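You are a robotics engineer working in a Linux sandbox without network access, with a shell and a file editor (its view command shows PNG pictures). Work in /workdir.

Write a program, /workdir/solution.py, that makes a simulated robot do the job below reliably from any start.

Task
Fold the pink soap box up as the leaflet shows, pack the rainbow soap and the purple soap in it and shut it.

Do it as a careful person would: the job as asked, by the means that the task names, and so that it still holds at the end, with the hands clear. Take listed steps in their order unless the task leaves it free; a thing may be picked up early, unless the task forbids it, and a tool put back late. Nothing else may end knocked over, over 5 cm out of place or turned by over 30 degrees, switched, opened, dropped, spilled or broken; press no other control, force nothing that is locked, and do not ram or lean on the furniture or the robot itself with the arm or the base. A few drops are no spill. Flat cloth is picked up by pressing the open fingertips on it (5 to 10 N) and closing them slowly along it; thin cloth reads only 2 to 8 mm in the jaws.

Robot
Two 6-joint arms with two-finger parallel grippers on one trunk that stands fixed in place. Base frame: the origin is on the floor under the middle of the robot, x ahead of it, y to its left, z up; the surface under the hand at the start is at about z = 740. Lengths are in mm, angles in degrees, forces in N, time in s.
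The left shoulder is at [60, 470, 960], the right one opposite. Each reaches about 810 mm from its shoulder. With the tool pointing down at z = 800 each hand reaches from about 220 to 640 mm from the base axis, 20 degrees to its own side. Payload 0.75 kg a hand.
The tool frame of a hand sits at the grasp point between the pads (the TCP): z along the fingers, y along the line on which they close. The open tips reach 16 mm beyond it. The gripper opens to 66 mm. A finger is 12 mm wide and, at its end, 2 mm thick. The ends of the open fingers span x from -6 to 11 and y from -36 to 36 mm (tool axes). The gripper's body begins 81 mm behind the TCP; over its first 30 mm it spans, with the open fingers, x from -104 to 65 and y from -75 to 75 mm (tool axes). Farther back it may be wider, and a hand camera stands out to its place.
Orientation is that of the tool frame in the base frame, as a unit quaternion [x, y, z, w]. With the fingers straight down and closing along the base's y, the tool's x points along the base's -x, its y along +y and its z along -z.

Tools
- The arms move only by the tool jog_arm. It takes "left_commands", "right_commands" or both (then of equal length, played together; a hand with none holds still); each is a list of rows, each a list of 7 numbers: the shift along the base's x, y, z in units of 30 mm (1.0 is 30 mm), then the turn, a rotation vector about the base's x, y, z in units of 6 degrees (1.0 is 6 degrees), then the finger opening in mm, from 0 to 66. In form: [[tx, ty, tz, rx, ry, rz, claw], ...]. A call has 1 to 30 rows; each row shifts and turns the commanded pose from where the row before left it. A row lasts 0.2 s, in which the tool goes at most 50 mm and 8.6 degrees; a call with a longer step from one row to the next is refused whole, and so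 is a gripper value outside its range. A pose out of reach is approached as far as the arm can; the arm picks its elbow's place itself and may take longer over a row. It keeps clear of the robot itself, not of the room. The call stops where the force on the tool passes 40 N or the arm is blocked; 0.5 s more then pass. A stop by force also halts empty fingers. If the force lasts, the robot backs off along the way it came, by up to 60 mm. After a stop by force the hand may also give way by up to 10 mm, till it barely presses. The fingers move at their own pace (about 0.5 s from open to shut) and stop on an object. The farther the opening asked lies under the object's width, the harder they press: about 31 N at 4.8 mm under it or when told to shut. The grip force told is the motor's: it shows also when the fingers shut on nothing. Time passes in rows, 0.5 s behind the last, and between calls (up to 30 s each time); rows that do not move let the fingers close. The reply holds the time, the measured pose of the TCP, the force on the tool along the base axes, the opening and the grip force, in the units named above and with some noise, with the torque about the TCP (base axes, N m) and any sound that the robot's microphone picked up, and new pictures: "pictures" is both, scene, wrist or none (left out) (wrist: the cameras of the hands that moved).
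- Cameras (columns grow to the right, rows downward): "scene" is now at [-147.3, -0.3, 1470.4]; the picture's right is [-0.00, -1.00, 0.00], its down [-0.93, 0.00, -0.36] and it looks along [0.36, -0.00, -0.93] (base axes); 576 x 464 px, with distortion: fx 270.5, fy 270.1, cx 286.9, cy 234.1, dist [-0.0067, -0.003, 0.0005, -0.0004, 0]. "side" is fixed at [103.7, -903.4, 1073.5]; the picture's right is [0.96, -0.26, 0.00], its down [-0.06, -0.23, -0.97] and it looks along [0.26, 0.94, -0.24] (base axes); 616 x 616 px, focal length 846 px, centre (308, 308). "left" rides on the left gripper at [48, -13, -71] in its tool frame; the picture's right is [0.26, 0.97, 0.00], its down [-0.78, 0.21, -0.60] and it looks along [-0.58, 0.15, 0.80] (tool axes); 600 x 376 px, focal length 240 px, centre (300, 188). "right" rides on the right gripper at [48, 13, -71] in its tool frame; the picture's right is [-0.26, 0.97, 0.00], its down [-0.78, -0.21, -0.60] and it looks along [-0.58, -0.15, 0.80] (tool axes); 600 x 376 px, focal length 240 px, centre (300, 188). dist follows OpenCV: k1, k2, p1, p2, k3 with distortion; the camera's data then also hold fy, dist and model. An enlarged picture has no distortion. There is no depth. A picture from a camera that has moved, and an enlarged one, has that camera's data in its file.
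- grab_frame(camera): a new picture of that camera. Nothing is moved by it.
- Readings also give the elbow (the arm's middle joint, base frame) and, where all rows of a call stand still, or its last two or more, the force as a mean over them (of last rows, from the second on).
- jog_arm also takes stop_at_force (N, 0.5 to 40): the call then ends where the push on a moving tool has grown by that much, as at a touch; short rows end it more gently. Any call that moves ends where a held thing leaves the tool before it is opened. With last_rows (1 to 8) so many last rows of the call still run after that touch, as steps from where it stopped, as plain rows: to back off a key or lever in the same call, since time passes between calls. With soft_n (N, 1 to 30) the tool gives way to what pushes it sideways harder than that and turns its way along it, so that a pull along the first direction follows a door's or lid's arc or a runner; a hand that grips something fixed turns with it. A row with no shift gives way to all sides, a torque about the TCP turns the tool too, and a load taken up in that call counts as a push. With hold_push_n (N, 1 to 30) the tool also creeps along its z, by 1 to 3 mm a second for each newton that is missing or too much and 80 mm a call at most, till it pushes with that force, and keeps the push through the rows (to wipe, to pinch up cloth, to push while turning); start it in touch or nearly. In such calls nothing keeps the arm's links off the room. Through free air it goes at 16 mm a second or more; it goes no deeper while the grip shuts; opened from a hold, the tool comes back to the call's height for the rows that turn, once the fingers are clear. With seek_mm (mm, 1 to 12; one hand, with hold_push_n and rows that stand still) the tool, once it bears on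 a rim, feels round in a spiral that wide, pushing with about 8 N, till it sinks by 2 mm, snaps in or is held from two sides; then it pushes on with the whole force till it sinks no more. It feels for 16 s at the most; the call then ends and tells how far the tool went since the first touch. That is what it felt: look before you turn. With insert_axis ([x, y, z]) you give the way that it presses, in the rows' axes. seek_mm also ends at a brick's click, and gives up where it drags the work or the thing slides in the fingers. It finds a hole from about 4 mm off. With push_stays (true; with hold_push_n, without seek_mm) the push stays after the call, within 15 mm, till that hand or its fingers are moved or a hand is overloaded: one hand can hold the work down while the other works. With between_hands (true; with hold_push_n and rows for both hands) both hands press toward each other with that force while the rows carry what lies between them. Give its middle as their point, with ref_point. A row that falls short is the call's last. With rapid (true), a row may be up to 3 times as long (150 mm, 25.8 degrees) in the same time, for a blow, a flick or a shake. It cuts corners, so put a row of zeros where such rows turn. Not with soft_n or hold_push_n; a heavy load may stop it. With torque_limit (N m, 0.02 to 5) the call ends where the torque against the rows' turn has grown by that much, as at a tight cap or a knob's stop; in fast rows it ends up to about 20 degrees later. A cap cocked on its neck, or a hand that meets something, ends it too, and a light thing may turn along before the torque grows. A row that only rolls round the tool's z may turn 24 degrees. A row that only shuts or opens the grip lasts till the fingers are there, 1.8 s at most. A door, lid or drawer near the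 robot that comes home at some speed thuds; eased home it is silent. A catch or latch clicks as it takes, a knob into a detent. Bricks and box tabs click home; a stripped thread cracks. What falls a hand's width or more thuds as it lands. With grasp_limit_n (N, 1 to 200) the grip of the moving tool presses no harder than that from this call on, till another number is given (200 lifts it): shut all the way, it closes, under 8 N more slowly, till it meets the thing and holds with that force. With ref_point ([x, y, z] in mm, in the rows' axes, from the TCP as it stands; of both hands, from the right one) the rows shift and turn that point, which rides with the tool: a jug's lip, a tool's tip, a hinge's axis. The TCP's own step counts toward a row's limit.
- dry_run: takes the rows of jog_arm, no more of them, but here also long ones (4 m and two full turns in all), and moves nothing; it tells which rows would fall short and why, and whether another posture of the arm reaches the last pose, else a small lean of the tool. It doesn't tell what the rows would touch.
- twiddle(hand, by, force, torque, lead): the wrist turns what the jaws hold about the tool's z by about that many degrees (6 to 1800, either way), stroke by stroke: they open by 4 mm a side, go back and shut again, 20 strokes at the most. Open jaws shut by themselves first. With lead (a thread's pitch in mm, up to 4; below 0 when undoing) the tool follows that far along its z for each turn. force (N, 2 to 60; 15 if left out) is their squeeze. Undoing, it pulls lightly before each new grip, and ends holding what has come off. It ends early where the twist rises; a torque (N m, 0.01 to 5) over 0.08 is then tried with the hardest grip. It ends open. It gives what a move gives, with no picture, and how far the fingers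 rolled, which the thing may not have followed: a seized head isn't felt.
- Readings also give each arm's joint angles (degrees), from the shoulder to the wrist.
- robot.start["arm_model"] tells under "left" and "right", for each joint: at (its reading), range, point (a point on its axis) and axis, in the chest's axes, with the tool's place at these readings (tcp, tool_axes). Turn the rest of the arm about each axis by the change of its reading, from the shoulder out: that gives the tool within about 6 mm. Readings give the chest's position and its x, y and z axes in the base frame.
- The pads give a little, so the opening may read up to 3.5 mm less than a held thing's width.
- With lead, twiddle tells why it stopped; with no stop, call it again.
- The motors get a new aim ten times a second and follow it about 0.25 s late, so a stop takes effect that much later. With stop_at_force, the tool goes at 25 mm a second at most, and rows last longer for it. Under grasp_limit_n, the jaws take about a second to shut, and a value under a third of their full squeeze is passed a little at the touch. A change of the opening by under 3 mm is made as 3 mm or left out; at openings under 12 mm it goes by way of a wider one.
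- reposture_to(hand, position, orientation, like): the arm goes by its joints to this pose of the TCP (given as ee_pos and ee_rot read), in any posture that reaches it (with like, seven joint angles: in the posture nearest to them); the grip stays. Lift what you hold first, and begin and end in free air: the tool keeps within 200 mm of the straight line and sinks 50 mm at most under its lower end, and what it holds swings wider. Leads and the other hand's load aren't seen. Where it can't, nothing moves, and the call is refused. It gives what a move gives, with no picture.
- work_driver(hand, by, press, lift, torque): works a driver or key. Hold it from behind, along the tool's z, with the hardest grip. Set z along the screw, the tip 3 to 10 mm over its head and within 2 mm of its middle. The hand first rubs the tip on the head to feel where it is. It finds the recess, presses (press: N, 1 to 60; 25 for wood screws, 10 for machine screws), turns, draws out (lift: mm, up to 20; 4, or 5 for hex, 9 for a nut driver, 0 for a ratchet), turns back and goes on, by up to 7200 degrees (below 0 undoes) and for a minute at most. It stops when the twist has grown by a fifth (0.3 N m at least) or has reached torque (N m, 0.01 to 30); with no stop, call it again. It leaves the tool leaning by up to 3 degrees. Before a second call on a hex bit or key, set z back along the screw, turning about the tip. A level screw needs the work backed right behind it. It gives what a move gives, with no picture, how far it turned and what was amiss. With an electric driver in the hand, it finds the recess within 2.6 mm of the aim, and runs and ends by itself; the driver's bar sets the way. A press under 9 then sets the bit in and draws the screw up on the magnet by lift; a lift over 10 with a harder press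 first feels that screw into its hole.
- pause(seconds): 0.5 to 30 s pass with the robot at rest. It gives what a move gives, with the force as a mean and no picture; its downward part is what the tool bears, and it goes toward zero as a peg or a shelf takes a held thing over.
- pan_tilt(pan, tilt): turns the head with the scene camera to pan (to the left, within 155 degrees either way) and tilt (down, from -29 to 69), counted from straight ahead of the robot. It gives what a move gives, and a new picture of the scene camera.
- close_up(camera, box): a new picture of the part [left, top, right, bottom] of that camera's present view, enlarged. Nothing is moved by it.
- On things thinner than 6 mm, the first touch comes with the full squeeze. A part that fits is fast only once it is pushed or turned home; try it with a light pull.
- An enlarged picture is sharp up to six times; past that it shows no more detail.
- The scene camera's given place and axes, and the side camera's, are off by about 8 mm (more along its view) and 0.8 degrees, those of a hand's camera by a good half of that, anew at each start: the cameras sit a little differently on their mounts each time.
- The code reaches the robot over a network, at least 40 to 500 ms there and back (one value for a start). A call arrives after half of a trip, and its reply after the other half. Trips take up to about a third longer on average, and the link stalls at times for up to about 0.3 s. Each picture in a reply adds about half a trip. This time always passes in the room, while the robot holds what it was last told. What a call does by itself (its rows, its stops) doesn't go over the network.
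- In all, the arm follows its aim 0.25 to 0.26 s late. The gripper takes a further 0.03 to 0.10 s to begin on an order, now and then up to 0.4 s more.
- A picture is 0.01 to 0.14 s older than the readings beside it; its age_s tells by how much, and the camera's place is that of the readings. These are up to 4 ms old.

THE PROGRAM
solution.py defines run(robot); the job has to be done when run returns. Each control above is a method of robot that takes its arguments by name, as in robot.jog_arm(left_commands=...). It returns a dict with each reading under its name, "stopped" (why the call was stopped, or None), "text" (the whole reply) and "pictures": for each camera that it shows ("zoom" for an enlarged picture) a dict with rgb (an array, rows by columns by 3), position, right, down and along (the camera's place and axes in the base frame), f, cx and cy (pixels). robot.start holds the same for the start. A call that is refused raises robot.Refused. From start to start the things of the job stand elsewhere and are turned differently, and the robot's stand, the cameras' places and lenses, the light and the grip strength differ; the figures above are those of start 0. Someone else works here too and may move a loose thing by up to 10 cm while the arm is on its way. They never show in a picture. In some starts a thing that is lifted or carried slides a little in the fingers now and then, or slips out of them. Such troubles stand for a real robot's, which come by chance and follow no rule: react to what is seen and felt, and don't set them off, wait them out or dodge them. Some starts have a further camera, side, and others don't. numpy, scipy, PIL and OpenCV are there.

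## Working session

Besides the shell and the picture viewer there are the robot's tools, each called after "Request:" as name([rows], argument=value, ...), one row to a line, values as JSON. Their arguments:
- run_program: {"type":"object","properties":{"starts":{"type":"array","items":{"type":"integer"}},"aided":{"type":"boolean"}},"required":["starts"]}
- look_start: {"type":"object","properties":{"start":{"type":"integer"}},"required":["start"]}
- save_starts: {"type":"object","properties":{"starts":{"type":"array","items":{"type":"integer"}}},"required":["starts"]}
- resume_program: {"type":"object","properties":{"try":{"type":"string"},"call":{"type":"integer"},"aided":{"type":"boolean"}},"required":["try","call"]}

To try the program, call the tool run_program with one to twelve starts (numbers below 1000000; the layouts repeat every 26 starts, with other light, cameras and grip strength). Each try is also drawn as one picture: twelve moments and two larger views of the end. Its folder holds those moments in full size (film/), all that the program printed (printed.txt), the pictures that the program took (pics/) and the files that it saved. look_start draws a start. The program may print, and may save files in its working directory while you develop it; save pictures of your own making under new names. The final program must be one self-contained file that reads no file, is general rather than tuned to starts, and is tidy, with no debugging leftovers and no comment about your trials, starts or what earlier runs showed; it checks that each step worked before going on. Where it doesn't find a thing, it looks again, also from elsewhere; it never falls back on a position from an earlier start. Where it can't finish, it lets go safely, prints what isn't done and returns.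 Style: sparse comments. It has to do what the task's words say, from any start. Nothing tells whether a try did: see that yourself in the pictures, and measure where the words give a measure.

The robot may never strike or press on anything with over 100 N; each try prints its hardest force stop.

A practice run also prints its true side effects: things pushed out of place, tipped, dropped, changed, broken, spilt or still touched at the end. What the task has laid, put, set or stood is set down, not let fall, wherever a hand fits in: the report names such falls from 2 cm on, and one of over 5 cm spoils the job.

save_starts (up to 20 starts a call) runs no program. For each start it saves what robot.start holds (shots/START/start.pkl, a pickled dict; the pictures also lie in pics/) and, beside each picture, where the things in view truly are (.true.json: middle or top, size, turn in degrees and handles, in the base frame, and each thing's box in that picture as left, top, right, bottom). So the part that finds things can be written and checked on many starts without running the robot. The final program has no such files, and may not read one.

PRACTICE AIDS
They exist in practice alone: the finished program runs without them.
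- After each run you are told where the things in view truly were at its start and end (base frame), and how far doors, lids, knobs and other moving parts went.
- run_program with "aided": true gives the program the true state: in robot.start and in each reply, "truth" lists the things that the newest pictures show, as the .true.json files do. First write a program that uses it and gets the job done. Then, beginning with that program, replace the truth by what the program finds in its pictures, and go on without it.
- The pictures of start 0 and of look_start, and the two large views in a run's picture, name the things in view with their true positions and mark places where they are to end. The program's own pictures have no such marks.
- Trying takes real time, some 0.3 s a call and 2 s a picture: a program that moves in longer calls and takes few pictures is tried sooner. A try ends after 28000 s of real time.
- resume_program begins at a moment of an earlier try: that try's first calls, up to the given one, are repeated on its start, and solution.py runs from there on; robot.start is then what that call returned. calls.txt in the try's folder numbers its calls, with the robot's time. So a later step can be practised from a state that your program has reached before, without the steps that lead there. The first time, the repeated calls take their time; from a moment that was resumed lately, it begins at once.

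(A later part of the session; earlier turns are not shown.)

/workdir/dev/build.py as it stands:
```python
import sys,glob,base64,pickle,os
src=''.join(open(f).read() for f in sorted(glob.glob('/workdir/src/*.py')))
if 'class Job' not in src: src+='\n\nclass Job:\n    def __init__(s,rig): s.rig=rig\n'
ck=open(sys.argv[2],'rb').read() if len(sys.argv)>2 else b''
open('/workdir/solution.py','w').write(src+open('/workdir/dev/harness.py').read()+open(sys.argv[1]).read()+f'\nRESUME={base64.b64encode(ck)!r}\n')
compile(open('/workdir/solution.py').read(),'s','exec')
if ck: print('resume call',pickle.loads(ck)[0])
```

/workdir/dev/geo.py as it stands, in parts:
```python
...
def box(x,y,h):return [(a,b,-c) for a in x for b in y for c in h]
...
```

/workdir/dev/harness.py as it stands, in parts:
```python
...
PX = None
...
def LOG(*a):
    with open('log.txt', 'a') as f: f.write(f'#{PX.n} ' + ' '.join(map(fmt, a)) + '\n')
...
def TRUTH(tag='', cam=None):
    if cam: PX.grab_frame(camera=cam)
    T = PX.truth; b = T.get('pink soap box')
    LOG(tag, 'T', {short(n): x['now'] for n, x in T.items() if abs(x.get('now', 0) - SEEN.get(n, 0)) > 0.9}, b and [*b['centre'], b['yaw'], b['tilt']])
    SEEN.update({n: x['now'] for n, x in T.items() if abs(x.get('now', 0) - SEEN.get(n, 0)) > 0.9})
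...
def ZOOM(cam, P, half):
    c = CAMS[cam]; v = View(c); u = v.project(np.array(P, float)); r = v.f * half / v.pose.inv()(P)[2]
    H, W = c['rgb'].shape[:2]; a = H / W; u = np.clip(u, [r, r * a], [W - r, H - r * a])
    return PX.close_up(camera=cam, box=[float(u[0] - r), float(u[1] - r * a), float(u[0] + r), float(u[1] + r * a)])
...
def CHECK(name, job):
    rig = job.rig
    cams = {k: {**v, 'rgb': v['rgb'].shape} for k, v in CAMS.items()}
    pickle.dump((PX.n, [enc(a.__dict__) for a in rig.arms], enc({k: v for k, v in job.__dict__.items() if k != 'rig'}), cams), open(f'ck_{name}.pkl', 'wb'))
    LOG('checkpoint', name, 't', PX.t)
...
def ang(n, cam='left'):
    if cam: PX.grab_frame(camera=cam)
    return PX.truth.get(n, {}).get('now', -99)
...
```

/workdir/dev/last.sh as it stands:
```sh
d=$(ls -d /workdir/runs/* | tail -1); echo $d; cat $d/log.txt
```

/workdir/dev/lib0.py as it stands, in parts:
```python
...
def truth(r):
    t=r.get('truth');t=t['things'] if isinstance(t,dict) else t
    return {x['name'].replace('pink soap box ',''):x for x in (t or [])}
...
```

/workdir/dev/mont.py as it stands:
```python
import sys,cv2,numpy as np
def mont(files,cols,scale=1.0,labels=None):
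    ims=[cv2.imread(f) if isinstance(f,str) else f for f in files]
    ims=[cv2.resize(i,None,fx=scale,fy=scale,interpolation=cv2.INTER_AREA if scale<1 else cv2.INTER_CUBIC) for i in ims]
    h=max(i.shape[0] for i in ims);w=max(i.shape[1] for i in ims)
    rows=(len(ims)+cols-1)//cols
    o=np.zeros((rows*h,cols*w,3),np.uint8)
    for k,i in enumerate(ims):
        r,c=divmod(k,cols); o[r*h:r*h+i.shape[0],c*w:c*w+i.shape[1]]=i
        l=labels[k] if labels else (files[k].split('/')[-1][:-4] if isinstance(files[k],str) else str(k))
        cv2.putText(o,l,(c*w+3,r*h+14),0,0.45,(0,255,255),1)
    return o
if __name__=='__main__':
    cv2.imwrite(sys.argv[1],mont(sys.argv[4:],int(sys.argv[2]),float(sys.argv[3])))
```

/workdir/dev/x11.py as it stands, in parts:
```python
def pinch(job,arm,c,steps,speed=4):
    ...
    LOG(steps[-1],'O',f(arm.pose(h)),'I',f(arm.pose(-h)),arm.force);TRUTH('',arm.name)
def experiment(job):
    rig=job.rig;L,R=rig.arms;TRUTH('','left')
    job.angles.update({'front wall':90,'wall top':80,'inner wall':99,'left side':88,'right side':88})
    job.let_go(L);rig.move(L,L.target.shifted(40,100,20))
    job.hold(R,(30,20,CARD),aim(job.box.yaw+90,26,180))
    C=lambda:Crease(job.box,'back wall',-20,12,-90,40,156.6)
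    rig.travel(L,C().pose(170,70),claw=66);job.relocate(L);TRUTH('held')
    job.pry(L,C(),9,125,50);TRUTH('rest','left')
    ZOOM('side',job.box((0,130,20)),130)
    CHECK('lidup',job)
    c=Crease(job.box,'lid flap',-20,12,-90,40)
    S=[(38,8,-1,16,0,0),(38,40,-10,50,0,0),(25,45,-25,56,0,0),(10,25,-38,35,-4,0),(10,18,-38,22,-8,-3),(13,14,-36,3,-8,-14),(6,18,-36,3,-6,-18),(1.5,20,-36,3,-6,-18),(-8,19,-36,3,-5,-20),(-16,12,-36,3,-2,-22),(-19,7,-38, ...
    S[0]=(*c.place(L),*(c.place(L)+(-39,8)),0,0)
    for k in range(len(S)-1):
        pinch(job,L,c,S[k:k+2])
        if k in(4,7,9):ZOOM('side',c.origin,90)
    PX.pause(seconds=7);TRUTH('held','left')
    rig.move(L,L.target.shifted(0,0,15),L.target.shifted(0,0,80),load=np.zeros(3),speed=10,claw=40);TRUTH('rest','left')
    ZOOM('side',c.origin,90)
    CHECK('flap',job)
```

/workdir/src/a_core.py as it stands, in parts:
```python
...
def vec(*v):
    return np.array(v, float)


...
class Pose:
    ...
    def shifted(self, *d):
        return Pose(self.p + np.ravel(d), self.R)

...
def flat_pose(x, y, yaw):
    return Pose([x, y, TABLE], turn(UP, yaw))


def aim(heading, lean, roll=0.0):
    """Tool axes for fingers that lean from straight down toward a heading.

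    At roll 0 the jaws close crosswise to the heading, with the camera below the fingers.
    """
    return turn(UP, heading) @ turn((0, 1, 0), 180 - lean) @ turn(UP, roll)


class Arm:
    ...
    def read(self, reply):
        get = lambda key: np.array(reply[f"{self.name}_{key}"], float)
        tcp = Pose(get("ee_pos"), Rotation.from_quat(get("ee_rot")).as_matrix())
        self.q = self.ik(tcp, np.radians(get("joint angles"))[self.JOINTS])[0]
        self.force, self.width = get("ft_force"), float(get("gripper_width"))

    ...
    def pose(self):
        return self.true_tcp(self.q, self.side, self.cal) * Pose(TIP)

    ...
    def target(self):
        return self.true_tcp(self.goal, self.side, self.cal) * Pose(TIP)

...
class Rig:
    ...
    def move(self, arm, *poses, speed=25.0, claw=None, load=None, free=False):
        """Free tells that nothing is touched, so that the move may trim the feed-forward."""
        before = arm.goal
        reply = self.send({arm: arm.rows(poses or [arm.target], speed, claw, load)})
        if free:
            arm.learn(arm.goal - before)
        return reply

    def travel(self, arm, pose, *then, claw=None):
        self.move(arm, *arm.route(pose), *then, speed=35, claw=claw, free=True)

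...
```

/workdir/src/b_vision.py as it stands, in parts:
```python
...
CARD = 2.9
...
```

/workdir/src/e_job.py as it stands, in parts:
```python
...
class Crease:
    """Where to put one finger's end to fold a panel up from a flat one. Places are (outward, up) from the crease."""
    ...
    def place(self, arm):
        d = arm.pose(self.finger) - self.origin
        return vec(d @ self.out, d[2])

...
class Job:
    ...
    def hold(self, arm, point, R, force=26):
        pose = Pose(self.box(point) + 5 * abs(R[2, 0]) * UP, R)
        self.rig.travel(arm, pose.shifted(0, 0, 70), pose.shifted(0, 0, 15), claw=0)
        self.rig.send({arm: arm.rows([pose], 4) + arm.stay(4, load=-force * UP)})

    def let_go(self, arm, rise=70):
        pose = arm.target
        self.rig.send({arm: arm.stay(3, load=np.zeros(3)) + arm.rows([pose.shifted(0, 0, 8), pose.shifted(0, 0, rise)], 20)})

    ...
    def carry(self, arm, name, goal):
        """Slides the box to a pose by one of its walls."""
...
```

Request:
resume_program(try="034_start9", call=242, aided=true)

```text
start 9: the program ran to its end; ended at 472 s after 50 calls; force stops 0; side effects: soap box is still touched; picture: runs/036_start9/film.png
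truly, at the start (base frame, mm): pink soap box middle [322.0, 53.0, 741.0], turned -87.0 degrees; rainbow soap middle [406.0, -261.0, 758.0], turned -165.0 degrees; pink soap box inside top [323.0, 53.0, 743.0], turned -87.0 degrees; purple soap middle [424.0, -355.0, 758.0], turned -172.0 degrees; soap board middle [415.0, -308.0, 743.0], turned -169.0 degrees; pink soap box right front ear middle [256.0, -54.0, 741.0], turned to 0.0 degrees (shut 90.0, open 0.0); pink soap box front wall middle [252.0, 50.0, 741.0], turned to -0.0 degrees (shut 90.0, open 0.0); pink soap box right side middle [326.0, -52.0, 741.0], turned to 0.0 degrees (shut 90.0, open 0.0); pink soap box wall top middle [231.0, 49.0, 741.0], turned to -0.0 degrees (shut 90.0, open 0.0); pink soap box inner wall middle [210.0, 48.0, 741.0], turned to -0.0 degrees (shut 90.0, open 0.0); pink soap box right back ear middle [395.0, -48.0, 741.0], turned to 0.0 degrees (shut 90.0, open 0.0); pink soap box back wall middle [391.0, 56.0, 741.0], turned to -0.0 degrees (shut 90.0, open 0.0); pink soap box left front ear middle [247.0, 154.0, 741.0], turned to 0.0 degrees (shut 90.0, open 0.0); pink soap box left side middle [317.0, 158.0, 741.0], turned to 0.0 degrees (shut 90.0, open 0.0); pink soap box right lid wing middle [462.0, -36.0, 741.0], turned to 0.0 degrees (shut 90.0, open 0.0); pink soap box lid middle [456.0, 59.0, 741.0], turned to -0.0 degrees (shut 90.0, open 0.0)
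truly, at the end (base frame, mm): pink soap box middle [343.0, 51.0, 741.0], turned -24.0 degrees; rainbow soap middle [406.0, -261.0, 758.0], turned -165.0 degrees; pink soap box inside top [343.0, 53.0, 743.0], turned -24.0 degrees; purple soap middle [424.0, -355.0, 758.0], turned -172.0 degrees; pink soap box right back ear middle [424.0, 69.0, 760.0], turned to 85.8 degrees (shut 90.0, open 0.0); pink soap box right side middle [422.0, 16.0, 760.0], turned to 87.9 degrees (shut 90.0, open 0.0); pink soap box inner wall middle [324.0, 11.0, 761.0], turned to 99.0 degrees (shut 90.0, open 0.0); pink soap box back wall middle [371.0, 115.0, 742.0], turned to 3.6 degrees (shut 90.0, open 0.0); pink soap box wall top middle [323.0, 7.0, 778.0], turned to 79.7 degrees (shut 90.0, open 0.0); pink soap box front wall middle [321.0, 4.0, 760.0], turned to 89.2 degrees (shut 90.0, open 0.0); pink soap box right front ear middle [382.0, -19.0, 760.0], turned to 89.4 degrees (shut 90.0, open 0.0); pink soap box lid flap middle [422.0, 227.0, 759.0], turned to 1.1 degrees (shut 90.0, open 0.0); pink soap box lid middle [398.0, 173.0, 750.0], turned to 4.8 degrees (shut 90.0, open 0.0); pink soap box left back ear middle [303.0, 124.0, 760.0], turned to 85.8 degrees (shut 90.0, open 0.0); pink soap box left side middle [263.0, 87.0, 760.0], turned to 87.9 degrees (shut 90.0, open 0.0); pink soap box left lid wing middle [312.0, 214.0, 751.0], turned to 0.1 degrees (shut 90.0, open 0.0)
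truly, parts that move: pink soap box right front ear turns from 90 (shut) to 0 (open) degrees: 0 at the start, 0 to 89.4 on the way, 89.4 at the end; pink soap box front wall turns from 90 (shut) to 0 (open) degrees: -0 at the start, -0 to 89.2 on the way, 89.2 at the end; pink soap box right side turns from 90 (shut) to 0 (open) degrees: 0 at the start, 0 to 88 on the way, 87.9 at the end; pink soap box wall top turns from 90 (shut) to 0 (open) degrees: -0 at the start, -0 to 79.7 on the way, 79.7 at the end; pink soap box inner wall turns from 90 (shut) to 0 (open) degrees: -0 at the start, -0 to 99 on the way, 99 at the end; pink soap box right back ear turns from 90 (shut) to 0 (open) degrees: 0 at the start, 0 to 85.8 on the way, 85.8 at the end; pink soap box back wall turns from 90 (shut) to 0 (open) degrees: -0 at the start, -0 to 18.7 on the way, 3.6 at the end; pink soap box left front ear turns from 90 (shut) to 0 (open) degrees: 0 at the start, 0 to 89.4 on the way, 89.4 at the end
```

```bash
cd /workdir && sh dev/last.sh; d=$(ls -d runs/* | tail -1); python3 dev/mont.py dev/m.png 3 0.55 $d/pics/*zoom.png
```

```text
/workdir/runs/036_start9
#243  T {WT:79.7 RBE:85.8 IW:99.0 FW:89.2 LBE:85.8 LFE:89.4 RFE:89.4 RS:88.0} [344.0 55.0 742.0 -25.0 0]
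#249 box left [347.9  53.1 740. ] -25.5 85
#249 held T {LS:88.0} [344.0 54.0 741.0 -25.0 0]
#252 in [154.4  -2. ] [ 1.1 10.3  1.2]
#253   up 23.9 [151.2  26.2] [-0.4  7.9 -2.5]
#254   up 38.3 [147.1  42. ] [ 1.2  7.7 -2.9]
#255   up 52.7 [141.8  55.9] [ 1.1  8.1 -1.1]
#256   up 67.0 [131.9  70.7] [ 0.6  5.  -1.4]
#257   up 81.4 [120.8  81.6] [ 1.3  3.  -3.7]
#258   up 95.8 [109.8  94.3] [ 0.5  2.1 -3.9]
#259 pry T {LF:2.9 BW:18.1 LID:31.1} [343.0 53.0 741.0 -24.0 0]
#261 held T {} [343.0 53.0 741.0 -24.0 0]
#263 rest T {LF:1.2 BW:1.5 LID:7.4} [343.0 52.0 741.0 -24.0 0]
#264 checkpoint lidup t 443.7
#265 [38 40 -10 50 0 0] O [37.2 41.9] I [-10.8  51.7] [-1.1  0.3 -4.3]
#266  T {BW:3.6 LID:9.4} [343.0 52.0 741.0 -24.0 0]
#267 [25 45 -25 56 0 0] O [24.  46.5] I [-26.6  57.6] [ 0.8 -0.2 -2.8]
#268  T {} [343.0 52.0 741.0 -24.0 0]
#269 [10 25 -38 35 -4 0] O [ 2.9 25.9] I [-44.9  36.5] [-3.1  2.   1.9]
#270  T {} [343.0 52.0 741.0 -24.0 0]
#271 [10 18 -38 22 -8 -3] O [-4.2 17.1] I [-53.   22.1] [-5.   3.3  2.3]
#272  T {LID:7.5 BW:1.6} [343.0 52.0 741.0 -24.0 0]
#273 [13 14 -36 3 -8 -14] O [-1.6 10.7] I [-51.2   0.8] [-9.7  8.8 17.7]
#274  T {LID:-0.1 BW:0.1} [343.0 52.0 741.0 -24.0 0]
#276 [6 18 -36 3 -6 -18] O [-7.7 15.1] I [-51.5   0.9] [-10.8   9.5  22.7]
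#277  T {} [343.0 52.0 741.0 -24.0 0]
#278 [1.5 20 -36 3 -6 -18] O [-14.8  16.2] I [-51.5   1.2] [-10.7   8.5  22.1]
#279  T {} [343.0 52.0 741.0 -24.0 0]
#280 [-8 19 -36 3 -5 -20] O [-24.1  15. ] I [-51.7   0.8] [-11.6   9.   24.3]
#281  T {} [343.0 52.0 741.0 -24.0 0]
#283 [-16 12 -36 3 -2 -22] O [-30.5   9.3] I [-50.7   1.1] [-0.9 -6.9 12.8]
#284  T {} [343.0 52.0 741.0 -24.0 0]
#285 [-19 7 -38 3 0 -24] O [-30.8   4.5] I [-49.7   0.9] [  0.8 -10.3  11.1]
#286  T {} [343.0 52.0 741.0 -24.0 0]
#289 held T {} [343.0 52.0 741.0 -24.0 0]
#291 rest T {BW:3.6 LID:4.8} [343.0 51.0 741.0 -24.0 0]
#292 checkpoint flap t 472.1
```

View /workdir/dev/m.png

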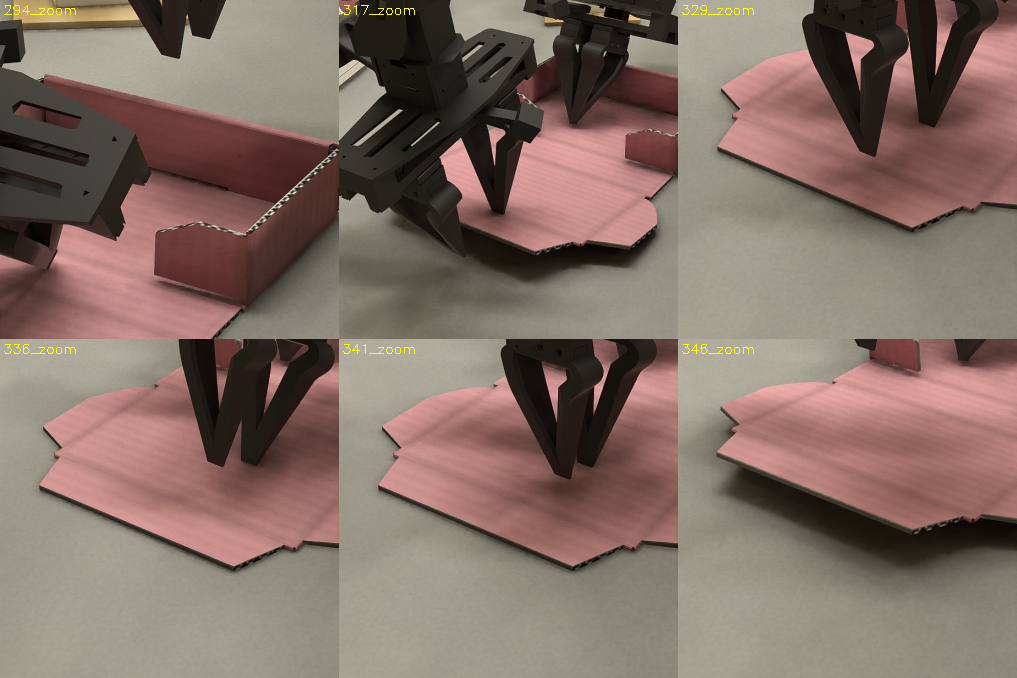

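```bash
cd /workdir && python3 - <<'E'
s=open('dev/x11.py').read()
open('dev/pinch.py','w').write(s[:s.index('def experiment')])
open('dev/x12.py','w').write(s[:s.index('def experiment')]+'''def experiment(job):
    rig=job.rig;L,R=rig.arms;TRUTH('','left')
    c=Crease(job.box,'lid flap',-20,12,-90,40)
    S=[0,(38,3,-18,28,0,0),(14,3,-42,28,-3,0),(14,7,-42,18,-8,-1),(15,12,-40,8,-8,-5),(13,14,-38,3,-8,-14),(6,18,-38,3,-6,-18),(1.5,20,-38,3,-6,-18),(-8,19,-38,3,-5,-20),(-16,12,-38,3,-2,-22),(-19,7,-38,3,0,-24)]
    S[0]=(*c.place(L),*(c.place(L)+(-39,8)),0,0)
    for k in range(len(S)-1):
        pinch(job,L,c,S[k:k+2])
        if k in(1,4,7,9):ZOOM('side',c.origin,90)
    PX.pause(seconds=7);TRUTH('held','left')
    rig.move(L,L.target.shifted(0,0,15),L.target.shifted(0,0,80),load=np.zeros(3),speed=10,claw=40);TRUTH('rest','left')
    ZOOM('side',c.origin,90)
    CHECK('flap',job)
''')
E
python3 dev/build.py dev/x12.py runs/036_start9/ck_lidup.pkl
```

```text
resume call 264
```

Request:
resume_program(try="036_start9", call=264, aided=true)

```text
start 9: the program ran to its end; ended at 469 s after 30 calls; force stops 0; side effects: soap box is still touched; picture: runs/037_start9/film.png
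truly, at the start (base frame, mm): pink soap box middle [322.0, 53.0, 741.0], turned -87.0 degrees; rainbow soap middle [406.0, -261.0, 758.0], turned -165.0 degrees; pink soap box inside top [323.0, 53.0, 743.0], turned -87.0 degrees; purple soap middle [424.0, -355.0, 758.0], turned -172.0 degrees; soap board middle [415.0, -308.0, 743.0], turned -169.0 degrees; pink soap box right front ear middle [256.0, -54.0, 741.0], turned to 0.0 degrees (shut 90.0, open 0.0); pink soap box front wall middle [252.0, 50.0, 741.0], turned to -0.0 degrees (shut 90.0, open 0.0); pink soap box right side middle [326.0, -52.0, 741.0], turned to 0.0 degrees (shut 90.0, open 0.0); pink soap box wall top middle [231.0, 49.0, 741.0], turned to -0.0 degrees (shut 90.0, open 0.0); pink soap box inner wall middle [210.0, 48.0, 741.0], turned to -0.0 degrees (shut 90.0, open 0.0); pink soap box right back ear middle [395.0, -48.0, 741.0], turned to 0.0 degrees (shut 90.0, open 0.0); pink soap box back wall middle [391.0, 56.0, 741.0], turned to -0.0 degrees (shut 90.0, open 0.0); pink soap box left front ear middle [247.0, 154.0, 741.0], turned to 0.0 degrees (shut 90.0, open 0.0); pink soap box left side middle [317.0, 158.0, 741.0], turned to 0.0 degrees (shut 90.0, open 0.0); pink soap box right lid wing middle [462.0, -36.0, 741.0], turned to 0.0 degrees (shut 90.0, open 0.0); pink soap box lid middle [456.0, 59.0, 741.0], turned to -0.0 degrees (shut 90.0, open 0.0)
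truly, at the end (base frame, mm): pink soap box middle [343.0, 51.0, 741.0], turned -24.0 degrees; rainbow soap middle [406.0, -261.0, 758.0], turned -165.0 degrees; pink soap box inside top [343.0, 53.0, 743.0], turned -24.0 degrees; purple soap middle [424.0, -355.0, 758.0], turned -172.0 degrees; pink soap box right back ear middle [424.0, 69.0, 760.0], turned to 85.8 degrees (shut 90.0, open 0.0); pink soap box right side middle [422.0, 16.0, 760.0], turned to 87.9 degrees (shut 90.0, open 0.0); pink soap box inner wall middle [324.0, 11.0, 761.0], turned to 99.0 degrees (shut 90.0, open 0.0); pink soap box back wall middle [371.0, 115.0, 742.0], turned to 3.6 degrees (shut 90.0, open 0.0); pink soap box wall top middle [323.0, 7.0, 778.0], turned to 79.7 degrees (shut 90.0, open 0.0); pink soap box front wall middle [321.0, 4.0, 760.0], turned to 89.2 degrees (shut 90.0, open 0.0); pink soap box right front ear middle [382.0, -19.0, 760.0], turned to 89.4 degrees (shut 90.0, open 0.0); pink soap box lid flap middle [415.0, 211.0, 770.0], turned to 99.6 degrees (shut 90.0, open 0.0); pink soap box lid middle [397.0, 173.0, 750.0], turned to 4.8 degrees (shut 90.0, open 0.0); pink soap box left back ear middle [302.0, 124.0, 760.0], turned to 85.8 degrees (shut 90.0, open 0.0); pink soap box left side middle [263.0, 87.0, 760.0], turned to 87.9 degrees (shut 90.0, open 0.0); pink soap box left lid wing middle [312.0, 214.0, 751.0], turned to 0.1 degrees (shut 90.0, open 0.0)
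truly, parts that move: pink soap box right front ear turns from 90 (shut) to 0 (open) degrees: 0 at the start, 0 to 89.4 on the way, 89.4 at the end; pink soap box front wall turns from 90 (shut) to 0 (open) degrees: -0 at the start, -0 to 89.2 on the way, 89.2 at the end; pink soap box right side turns from 90 (shut) to 0 (open) degrees: 0 at the start, 0 to 88 on the way, 87.9 at the end; pink soap box wall top turns from 90 (shut) to 0 (open) degrees: -0 at the start, -0 to 79.7 on the way, 79.7 at the end; pink soap box inner wall turns from 90 (shut) to 0 (open) degrees: -0 at the start, -0 to 99 on the way, 99 at the end; pink soap box right back ear turns from 90 (shut) to 0 (open) degrees: 0 at the start, 0 to 85.8 on the way, 85.8 at the end; pink soap box back wall turns from 90 (shut) to 0 (open) degrees: -0 at the start, -0 to 18.7 on the way, 3.6 at the end; pink soap box left front ear turns from 90 (shut) to 0 (open) degrees: 0 at the start, 0 to 0 on the way, 0 at the end
```

```bash
cd /workdir && sh dev/last.sh; d=$(ls -d runs/* | tail -1); python3 dev/mont.py dev/m.png 3 0.5 $(ls $d/pics/*zoom.png | tail -5)
```

```text
/workdir/runs/037_start9
#265  T {LF:1.2 RBE:85.8 RS:88.0 IW:99.0 BW:1.5 WT:79.7 FW:89.2 LID:7.4 LBE:85.8 LS:88.0} [343.0 52.0 741.0 -24.0 0]
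#266 [38 3 -18 28 0 0] O [37.4  3.6] I [-18.   28.5] [-5.2  2.3  1.4]
#267  T {BW:3.6 LID:9.4} [343.0 52.0 741.0 -24.0 0]
#268 [14 3 -42 28 -3 0] O [8.3 3.9] I [-47.3  29. ] [ 5.1 -2.3 -2.3]
#269  T {} [343.0 52.0 741.0 -24.0 0]
#271 [14 7 -42 18 -8 -1] O [4.6 8.5] I [-52.8  20.8] [-1.4  6.1 -0.8]
#272  T {LID:17.2 BW:4.7} [343.0 52.0 741.0 -24.0 0]
#273 [15 12 -40 8 -8 -5] O [ 6.3 13.8] I [-49.3  11. ] [-4.4  8.9  8.5]
#274  T {LF:52.5 LID:11.9 BW:0.1} [343.0 52.0 741.0 -24.0 0]
#275 [13 14 -38 3 -8 -14] O [ 4.  10.9] I [-47.9   1.1] [-0.5  6.9 11.2]
#276  T {LF:79.6 LID:-0.1} [343.0 52.0 741.0 -24.0 0]
#278 [6 18 -38 3 -6 -18] O [-3.  14.6] I [-47.3   1. ] [-1.8  8.1 17.1]
#279  T {LF:97.7} [343.0 52.0 741.0 -24.0 0]
#280 [1.5 20 -38 3 -6 -18] O [-7.9 16.6] I [-47.6   1. ] [-3.2  9.7 18.8]
#281  T {LF:108.2} [343.0 52.0 741.0 -24.0 0]
#282 [-8 19 -38 3 -5 -20] O [-17.2  16.5] I [-47.5   1.4] [-2.9  8.4 20.3]
#283  T {LF:130.5} [343.0 52.0 741.0 -24.0 0]
#285 [-16 12 -38 3 -2 -22] O [-24.    9.6] I [-45.9   1.3] [ 4.9 -6.  10.1]
#286  T {LF:154.9} [343.0 52.0 741.0 -24.0 0]
#287 [-19 7 -38 3 0 -24] O [-24.4   5. ] I [-44.5   1.1] [ 5.5 -8.4  9.2]
#288  T {LF:167.6} [343.0 52.0 741.0 -24.0 0]
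#291 held T {} [343.0 52.0 741.0 -24.0 0]
#293 rest T {BW:3.6 LF:99.6 LID:4.8} [343.0 51.0 741.0 -24.0 0]
#294 checkpoint flap t 468.7
```

View /workdir/dev/m.png

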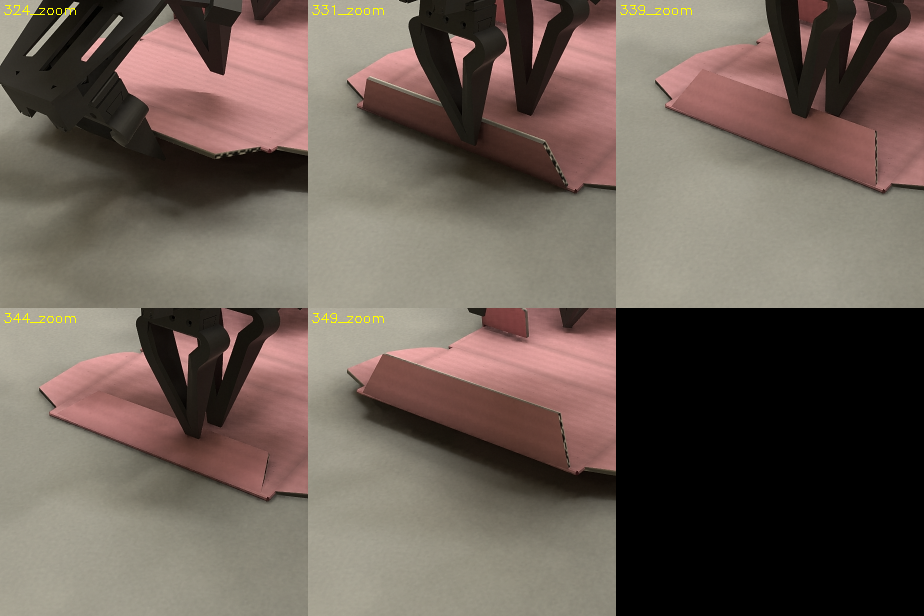

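```bash
cd /workdir && cp dev/pinch.py dev/x13.py && cat >> dev/x13.py <<'E'
def wing(job,arm,hand,roll):
    rig=job.rig
    C=lambda:Crease(job.box,f'{hand} lid wing',5,17,roll,62)
    rig.travel(arm,C().pose(42,70),claw=62);c=C()
    rig.move(arm,c.pose(40,20),speed=12,free=True)
    S=[(40,20,-20,38,0,0),(38,2,-22,20,0,-1),(25,2,-35,20,-2,-1),(20,5,-40,14,-4,-1),(16,10,-43,6,-4,-5),(13,13,-45,3,-3,-12),(3,16,-45,3,-3,-14),(-9,16,-45,3,-2,-16),(-17,11,-45,3,-1,-18),(-20,5,-45,3,0,-20)]
    for k in range(len(S)-1):
        pinch(job,arm,c,S[k:k+2])
        if k in(2,8):ZOOM('side',c.origin,90)
    PX.pause(seconds=7);TRUTH('held',arm.name)
    rig.move(arm,arm.target.shifted(0,0,15),arm.target.shifted(0,0,80),load=np.zeros(3),speed=10,claw=40);TRUTH('rest',arm.name)
    ZOOM('side',c.origin,90)
def experiment(job):
    rig=job.rig;L,R=rig.arms;TRUTH('','left')
    job.box=flat_pose(345,50,-24.5)
    wing(job,L,'left',-90)
    assert ang('left lid wing',None)>80
    CHECK('wing1',job)
    rig.move(L,L.target.shifted(0,60,30));job.let_go(R)
    job.carry(R,'front wall',flat_pose(385,50,10))
    job.hold(R,(30,15,CARD),aim(job.box.yaw+60,22,180))
    rig.travel(L,Pose(job.box((60,130,90)),aim(job.box.yaw,0,-90)),claw=66);TRUTH('carried','left')
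    b=PX.truth['pink soap box'];job.box=flat_pose(b['centre'][0]+2,b['centre'][1]-2,b['yaw'])
    wing(job,L,'right',90)
    CHECK('wing2',job)
E
python3 dev/build.py dev/x13.py runs/037_start9/ck_flap.pkl; python3 - <<'E'
exec(open('/workdir/dev/geo.py').read())
print(L.points,L.axes,L.home.p,np.degrees(L.limits),np.degrees(L.zero),R.points)
E
```

```text
resume call 294
[[  60.2  470.1  912. ]
 [  60.2  470.1  960.1]
 [ 163.8  261.2 1158. ]
 [ 248.9   89.3 1214.7]
 [ 291.5    3.4 1243.1]
 [ 290.7    4.9 1138.4]] [[ 0.   0.  -1. ]
 [ 0.9  0.4  0. ]
 [ 0.9  0.4  0. ]
 [-0.4  0.9 -0.3]
 [ 0.9  0.4 -0. ]
 [ 0.  -0.   1. ]] [ 290.1    6.3 1043.4] [[-175.  175.]
 [-104.   70.]
 [   2.  178.]
 [-175.  175.]
 [-105.  126.]
 [-175.  175.]] [ 63.6  38.5  35.1   0.  107.4  63.4] [[  60.2 -469.9  912.1]
 [  60.2 -469.9  960.1]
 [ 164.4 -439.8 1246.1]
 [ 355.5 -384.6 1224.9]
 [ 451.  -357.1 1214.3]
 [ 450.  -357.4 1109.5]]
```

Request:
resume_program(try="037_start9", call=294, aided=true)

```text
start 9: the program ran to its end; ended at 486 s after 17 calls; force stops 1, the hardest at 40 N; side effects: soap box is still touched; soap box lid is still touched; soap box left dust is still touched; picture: runs/038_start9/film.png
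truly, at the start (base frame, mm): pink soap box middle [322.0, 53.0, 741.0], turned -87.0 degrees; rainbow soap middle [406.0, -261.0, 758.0], turned -165.0 degrees; pink soap box inside top [323.0, 53.0, 743.0], turned -87.0 degrees; purple soap middle [424.0, -355.0, 758.0], turned -172.0 degrees; soap board middle [415.0, -308.0, 743.0], turned -169.0 degrees; pink soap box right front ear middle [256.0, -54.0, 741.0], turned to 0.0 degrees (shut 90.0, open 0.0); pink soap box front wall middle [252.0, 50.0, 741.0], turned to -0.0 degrees (shut 90.0, open 0.0); pink soap box right side middle [326.0, -52.0, 741.0], turned to 0.0 degrees (shut 90.0, open 0.0); pink soap box wall top middle [231.0, 49.0, 741.0], turned to -0.0 degrees (shut 90.0, open 0.0); pink soap box inner wall middle [210.0, 48.0, 741.0], turned to -0.0 degrees (shut 90.0, open 0.0); pink soap box right back ear middle [395.0, -48.0, 741.0], turned to 0.0 degrees (shut 90.0, open 0.0); pink soap box back wall middle [391.0, 56.0, 741.0], turned to -0.0 degrees (shut 90.0, open 0.0); pink soap box left front ear middle [247.0, 154.0, 741.0], turned to 0.0 degrees (shut 90.0, open 0.0); pink soap box left side middle [317.0, 158.0, 741.0], turned to 0.0 degrees (shut 90.0, open 0.0); pink soap box right lid wing middle [462.0, -36.0, 741.0], turned to 0.0 degrees (shut 90.0, open 0.0); pink soap box lid middle [456.0, 59.0, 741.0], turned to -0.0 degrees (shut 90.0, open 0.0)
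truly, at the end (base frame, mm): pink soap box middle [347.0, 49.0, 741.0], turned -28.0 degrees; rainbow soap middle [406.0, -261.0, 758.0], turned -165.0 degrees; pink soap box inside top [347.0, 51.0, 743.0], turned -28.0 degrees; purple soap middle [424.0, -355.0, 758.0], turned -172.0 degrees; pink soap box left lid wing middle [333.0, 212.0, 752.0], turned to 53.2 degrees (shut 90.0, open 0.0); pink soap box right back ear middle [429.0, 61.0, 760.0], turned to 85.7 degrees (shut 90.0, open 0.0); pink soap box right side middle [423.0, 8.0, 760.0], turned to 87.9 degrees (shut 90.0, open 0.0); pink soap box inner wall middle [325.0, 10.0, 761.0], turned to 98.9 degrees (shut 90.0, open 0.0); pink soap box back wall middle [380.0, 110.0, 741.0], turned to 0.1 degrees (shut 90.0, open 0.0); pink soap box wall top middle [323.0, 6.0, 778.0], turned to 79.7 degrees (shut 90.0, open 0.0); pink soap box front wall middle [322.0, 4.0, 760.0], turned to 89.2 degrees (shut 90.0, open 0.0); pink soap box lid middle [411.0, 167.0, 742.0], turned to -0.0 degrees (shut 90.0, open 0.0); pink soap box lid flap middle [432.0, 206.0, 755.0], turned to 99.5 degrees (shut 90.0, open 0.0); pink soap box left back ear middle [312.0, 125.0, 760.0], turned to 85.8 degrees (shut 90.0, open 0.0); pink soap box left side middle [270.0, 91.0, 760.0], turned to 87.9 degrees (shut 90.0, open 0.0); pink soap box right lid wing middle [495.0, 124.0, 742.0], turned to 0.8 degrees (shut 90.0, open 0.0)
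truly, parts that move: pink soap box right front ear turns from 90 (shut) to 0 (open) degrees: 0 at the start, 0 to 89.4 on the way, 89.4 at the end; pink soap box front wall turns from 90 (shut) to 0 (open) degrees: -0 at the start, -0 to 89.2 on the way, 89.2 at the end; pink soap box right side turns from 90 (shut) to 0 (open) degrees: 0 at the start, 0 to 88 on the way, 87.9 at the end; pink soap box wall top turns from 90 (shut) to 0 (open) degrees: -0 at the start, -0 to 79.7 on the way, 79.7 at the end; pink soap box inner wall turns from 90 (shut) to 0 (open) degrees: -0 at the start, -0 to 99 on the way, 98.9 at the end; pink soap box right back ear turns from 90 (shut) to 0 (open) degrees: 0 at the start, 0 to 85.8 on the way, 85.7 at the end; pink soap box back wall turns from 90 (shut) to 0 (open) degrees: -0 at the start, -0 to 4.8 on the way, 0.1 at the end; pink soap box left front ear turns from 90 (shut) to 0 (open) degrees: 0 at the start, 0 to 0 on the way, 0 at the end
EXC
```

```bash
cd /workdir && sh dev/last.sh; d=$(ls -d runs/* | tail -1); python3 dev/mont.py dev/m.png 3 0.5 $(ls $d/pics/*zoom.png | tail -6)
```

```text
/workdir/runs/038_start9
#295  T {RBE:85.8 RS:87.9 IW:99.0 BW:3.6 WT:79.7 FW:89.2 RFE:89.4 LF:99.6 LID:4.8 LBE:85.8 LS:87.9} [343.0 51.0 741.0 -24.0 0]
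#298 [38 2 -22 20 0 -1] O [35.4  1.9] I [-23.7  19.9] [-2.9  3.3  2.7]
#299  T {} [342.0 51.0 741.0 -24.0 0]
#300 [25 2 -35 20 -2 -1] O [24.6  1.6] I [-35.1  19.5] [-7.5  2.8  2.4]
#301  T {LLW:-1.7} [342.0 51.0 741.0 -24.0 0]
#302 [20 5 -40 14 -4 -1] O [19.7  2.6] I [-40.4  11.5] [-11.4   9.9   1.6]
#303  T {LLW:1.6} [344.0 51.0 741.0 -26.0 0]
#305 [16 10 -43 6 -4 -5] O [17.3  6.9] I [-42.8   2.9] [-11.7   8.6   3. ]
#306  T {LLW:25.5 BW:0.2 LID:1.6} [345.0 50.0 741.0 -26.0 0]
#307 [13 13 -45 3 -3 -12] O [14.5 10.6] I [-43.6   0.7] [-12.5  10.8  14.2]
#308  T {LLW:36.3 LID:-0.1} [345.0 50.0 741.0 -27.0 0]
#309 [3 16 -45 3 -3 -14] O [ 8.6 14.8] I [-40.7   1. ] [-18.3  15.4  21.9]
#310  T {LLW:47.9} [345.0 50.0 741.0 -27.0 0]
#311 STOP stopped in row 3 (left hand): the force on the tool passed its limit at 40 N (the readings are from after the 
#311 Traceback (most recent call last):
  File "solution.py", line 841, in run
    experiment(job)
    ~~~~~~~~~~^^^^^
  File "solution.py", line 876, in experiment
    wing(job,L,'left',-90)
    ~~~~^^^^^^^^^^^^^^^^^^
  File "solution.py", line 868, in wing
    pinch(job,arm,c,S[k:k+2])
    ~~~~~^^^^^^^^^^^^^^^^^^^^
  File "solution.py", line 858, in pinch
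    with suppress(Slipped):job.rig.send({arm:rows})
                           ~~~~~~~~~~~~^^^^^^^^^^^^
  File "solution.py", line 311, in send
    raise (Slipped if "left the tool" in reply["stopped"] else Failed)(reply["stopped"])
<run_path>.Failed: stopped in row 3 (left hand): the force on the tool passed its limit at 40 N (the readings are from after the stop); the commanded pose is now the measured one
```

View /workdir/dev/m.png

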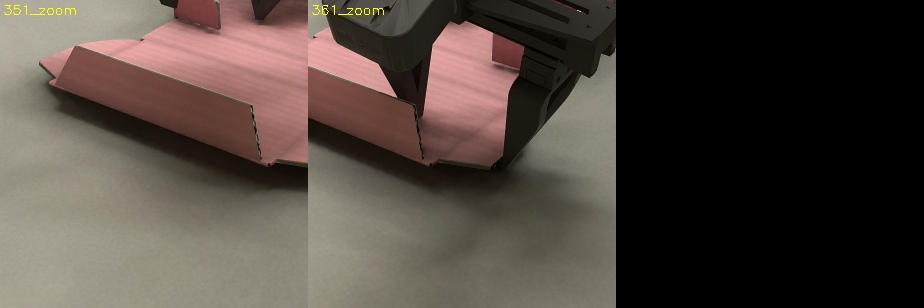

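```bash
cd /workdir && python3 - <<'E'
s=open('dev/x13.py').read()
a=s.index('    S=[(40,20');b=s.index("    PX.pause(seconds=7)")
s=s[:a]+'''    S=[(40,20,-20,38,0,0),(36,2,-22,17,0,-1),(25,2,-33,17,-4,-1)]
    for k in range(len(S)-1):pinch(job,arm,c,S[k:k+2])
    h=vec(0,arm.width/2,0)*np.sign(c.finger[1]);du=(arm.pose(h)-c.origin)@c.out-25;LOG('du',du)
    c.origin=c.origin+du*c.out
    S=[S[-1],(25,2,-35,8,-5,-2),(24,4,-37,3,-5,-5),(21,10,-40,3,-4,-8),(16,15,-42,3,-3,-10),(9,19,-43,3,-3,-12),(1,20,-44,3,-2,-12),(-9,17,-45,3,-2,-14),(-17,11,-45,3,-1,-16),(-20,5,-45,3,0,-18)]
    for k in range(len(S)-1):
        pinch(job,arm,c,S[k:k+2],3)
        if k in(1,8):ZOOM('side',c.origin,60)
'''+s[b:]
open('dev/x13.py','w').write(s)
E
python3 dev/build.py dev/x13.py runs/037_start9/ck_flap.pkl
```

```text
resume call 294
```

Request:
resume_program(try="037_start9", call=294, aided=true)

```text
start 9: the program ran to its end; ended at 504 s after 32 calls; force stops 0; side effects: soap box is still touched; picture: runs/039_start9/film.png
truly, at the start (base frame, mm): pink soap box middle [322.0, 53.0, 741.0], turned -87.0 degrees; rainbow soap middle [406.0, -261.0, 758.0], turned -165.0 degrees; pink soap box inside top [323.0, 53.0, 743.0], turned -87.0 degrees; purple soap middle [424.0, -355.0, 758.0], turned -172.0 degrees; soap board middle [415.0, -308.0, 743.0], turned -169.0 degrees; pink soap box right front ear middle [256.0, -54.0, 741.0], turned to 0.0 degrees (shut 90.0, open 0.0); pink soap box front wall middle [252.0, 50.0, 741.0], turned to -0.0 degrees (shut 90.0, open 0.0); pink soap box right side middle [326.0, -52.0, 741.0], turned to 0.0 degrees (shut 90.0, open 0.0); pink soap box wall top middle [231.0, 49.0, 741.0], turned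 to -0.0 degrees (shut 90.0, open 0.0); pink soap box inner wall middle [210.0, 48.0, 741.0], turned to -0.0 degrees (shut 90.0, open 0.0); pink soap box right back ear middle [395.0, -48.0, 741.0], turned to 0.0 degrees (shut 90.0, open 0.0); pink soap box back wall middle [391.0, 56.0, 741.0], turned to -0.0 degrees (shut 90.0, open 0.0); pink soap box left front ear middle [247.0, 154.0, 741.0], turned to 0.0 degrees (shut 90.0, open 0.0); pink soap box left side middle [317.0, 158.0, 741.0], turned to 0.0 degrees (shut 90.0, open 0.0); pink soap box right lid wing middle [462.0, -36.0, 741.0], turned to 0.0 degrees (shut 90.0, open 0.0); pink soap box lid middle [456.0, 59.0, 741.0], turned to -0.0 degrees (shut 90.0, open 0.0)
truly, at the end (base frame, mm): pink soap box middle [344.0, 50.0, 741.0], turned -26.0 degrees; rainbow soap middle [406.0, -261.0, 758.0], turned -165.0 degrees; pink soap box inside top [344.0, 52.0, 743.0], turned -26.0 degrees; purple soap middle [424.0, -355.0, 758.0], turned -172.0 degrees; pink soap box right back ear middle [425.0, 67.0, 760.0], turned to 85.7 degrees (shut 90.0, open 0.0); pink soap box right side middle [422.0, 13.0, 760.0], turned to 87.9 degrees (shut 90.0, open 0.0); pink soap box inner wall middle [324.0, 10.0, 761.0], turned to 98.9 degrees (shut 90.0, open 0.0); pink soap box back wall middle [374.0, 113.0, 742.0], turned to 3.5 degrees (shut 90.0, open 0.0); pink soap box wall top middle [323.0, 7.0, 778.0], turned to 79.8 degrees (shut 90.0, open 0.0); pink soap box front wall middle [321.0, 4.0, 760.0], turned to 89.2 degrees (shut 90.0, open 0.0); pink soap box right front ear middle [381.0, -21.0, 760.0], turned to 89.4 degrees (shut 90.0, open 0.0); pink soap box lid flap middle [420.0, 209.0, 770.0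], turned to 99.5 degrees (shut 90.0, open 0.0); pink soap box left lid wing middle [317.0, 214.0, 752.0], turned to 6.2 degrees (shut 90.0, open 0.0); pink soap box left back ear middle [305.0, 124.0, 760.0], turned to 85.8 degrees (shut 90.0, open 0.0); pink soap box lid middle [402.0, 171.0, 750.0], turned to 4.8 degrees (shut 90.0, open 0.0); pink soap box left side middle [265.0, 88.0, 760.0], turned to 87.9 degrees (shut 90.0, open 0.0)
truly, parts that move: pink soap box right front ear turns from 90 (shut) to 0 (open) degrees: 0 at the start, 0 to 89.4 on the way, 89.4 at the end; pink soap box front wall turns from 90 (shut) to 0 (open) degrees: -0 at the start, -0 to 89.2 on the way, 89.2 at the end; pink soap box right side turns from 90 (shut) to 0 (open) degrees: 0 at the start, 0 to 87.9 on the way, 87.9 at the end; pink soap box wall top turns from 90 (shut) to 0 (open) degrees: -0 at the start, -0 to 79.8 on the way, 79.8 at the end; pink soap box inner wall turns from 90 (shut) to 0 (open) degrees: -0 at the start, -0 to 99 on the way, 98.9 at the end; pink soap box right back ear turns from 90 (shut) to 0 (open) degrees: 0 at the start, 0 to 85.8 on the way, 85.7 at the end; pink soap box back wall turns from 90 (shut) to 0 (open) degrees: -0 at the start, -0 to 3.6 on the way, 3.5 at the end; pink soap box left front ear turns from 90 (shut) to 0 (open) degrees: 0 at the start, 0 to 0 on the way, 0 at the end
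EXC
```

```bash
cd /workdir && sh dev/last.sh; d=$(ls -d runs/* | tail -1); python3 dev/mont.py dev/m.png 3 0.5 $(ls $d/pics/*zoom.png | tail -6)
```

```text
/workdir/runs/039_start9
#295  T {RBE:85.8 RS:87.9 IW:99.0 BW:3.6 WT:79.7 FW:89.2 RFE:89.4 LF:99.6 LID:4.8 LBE:85.8 LS:87.9} [343.0 51.0 741.0 -24.0 0]
#298 [36 2 -22 17 0 -1] O [33.7  1.9] I [-23.3  16.7] [-2.8  2.8  2.3]
#299  T {} [342.0 51.0 741.0 -24.0 0]
#300 [25 2 -33 17 -4 -1] O [24.8  1.1] I [-33.1  16. ] [-9.5  6.7  3.1]
#301  T {LLW:-2.9} [342.0 51.0 741.0 -24.0 0]
#301 du -0.2
#302 [25 2 -35 8 -5 -2] O [23.8  0.7] I [-35.7   6.9] [-11.3   8.4   2. ]
#303  T {LLW:4.8 BW:1.3 LID:3.8} [343.0 51.0 741.0 -25.0 0]
#304 [24 4 -37 3 -5 -5] O [22.5  1.7] I [-37.    0.9] [-11.1  10.    4.1]
#305  T {LLW:17.4 BW:0.2 LID:-0.2} [343.0 51.0 741.0 -25.0 0]
#307 [21 10 -40 3 -4 -8] O [17.1  7.4] I [-44.7   1. ] [-6.   3.8  2.9]
#308  T {LLW:6.2} [344.0 51.0 741.0 -25.0 0]
#309 [16 15 -42 3 -3 -10] O [13.3 12.1] I [-44.2   0.8] [-7.4  5.3  7.4]
#310  T {} [344.0 51.0 741.0 -25.0 0]
#311 [9 19 -43 3 -3 -12] O [ 7.6 16.5] I [-44.2   1. ] [-10.9   7.4  12.3]
#312  T {} [344.0 51.0 741.0 -25.0 0]
#313 [1 20 -44 3 -2 -12] O [-0.1 17. ] I [-43.7   0.9] [-10.6   7.4  12.2]
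#314  T {} [344.0 51.0 741.0 -26.0 0]
#315 [-9 17 -45 3 -2 -14] O [-9.2 14.4] I [-43.5   1. ] [-11.9   9.2  16.4]
#316  T {} [344.0 51.0 741.0 -26.0 0]
#317 [-17 11 -45 3 -1 -16] O [-15.8   8.7] I [-42.9   0.9] [ 1.6 -2.4  7.6]
#318  T {} [344.0 51.0 741.0 -26.0 0]
#319 [-20 5 -45 3 0 -18] O [-17.5   2.9] I [-42.7   0.9] [ 5.9 -4.   6.5]
#320  T {} [344.0 51.0 741.0 -26.0 0]
#323 held T {} [344.0 51.0 741.0 -26.0 0]
#325 rest T {BW:3.5 LID:4.8} [344.0 50.0 741.0 -26.0 0]
#326 Traceback (most recent call last):
  File "solution.py", line 841, in run
    experiment(job)
    ~~~~~~~~~~^^^^^
  File "solution.py", line 881, in experiment
    assert ang('left lid wing',None)>80
           ^^^^^^^^^^^^^^^^^^^^^^^^^^^^
AssertionError
```

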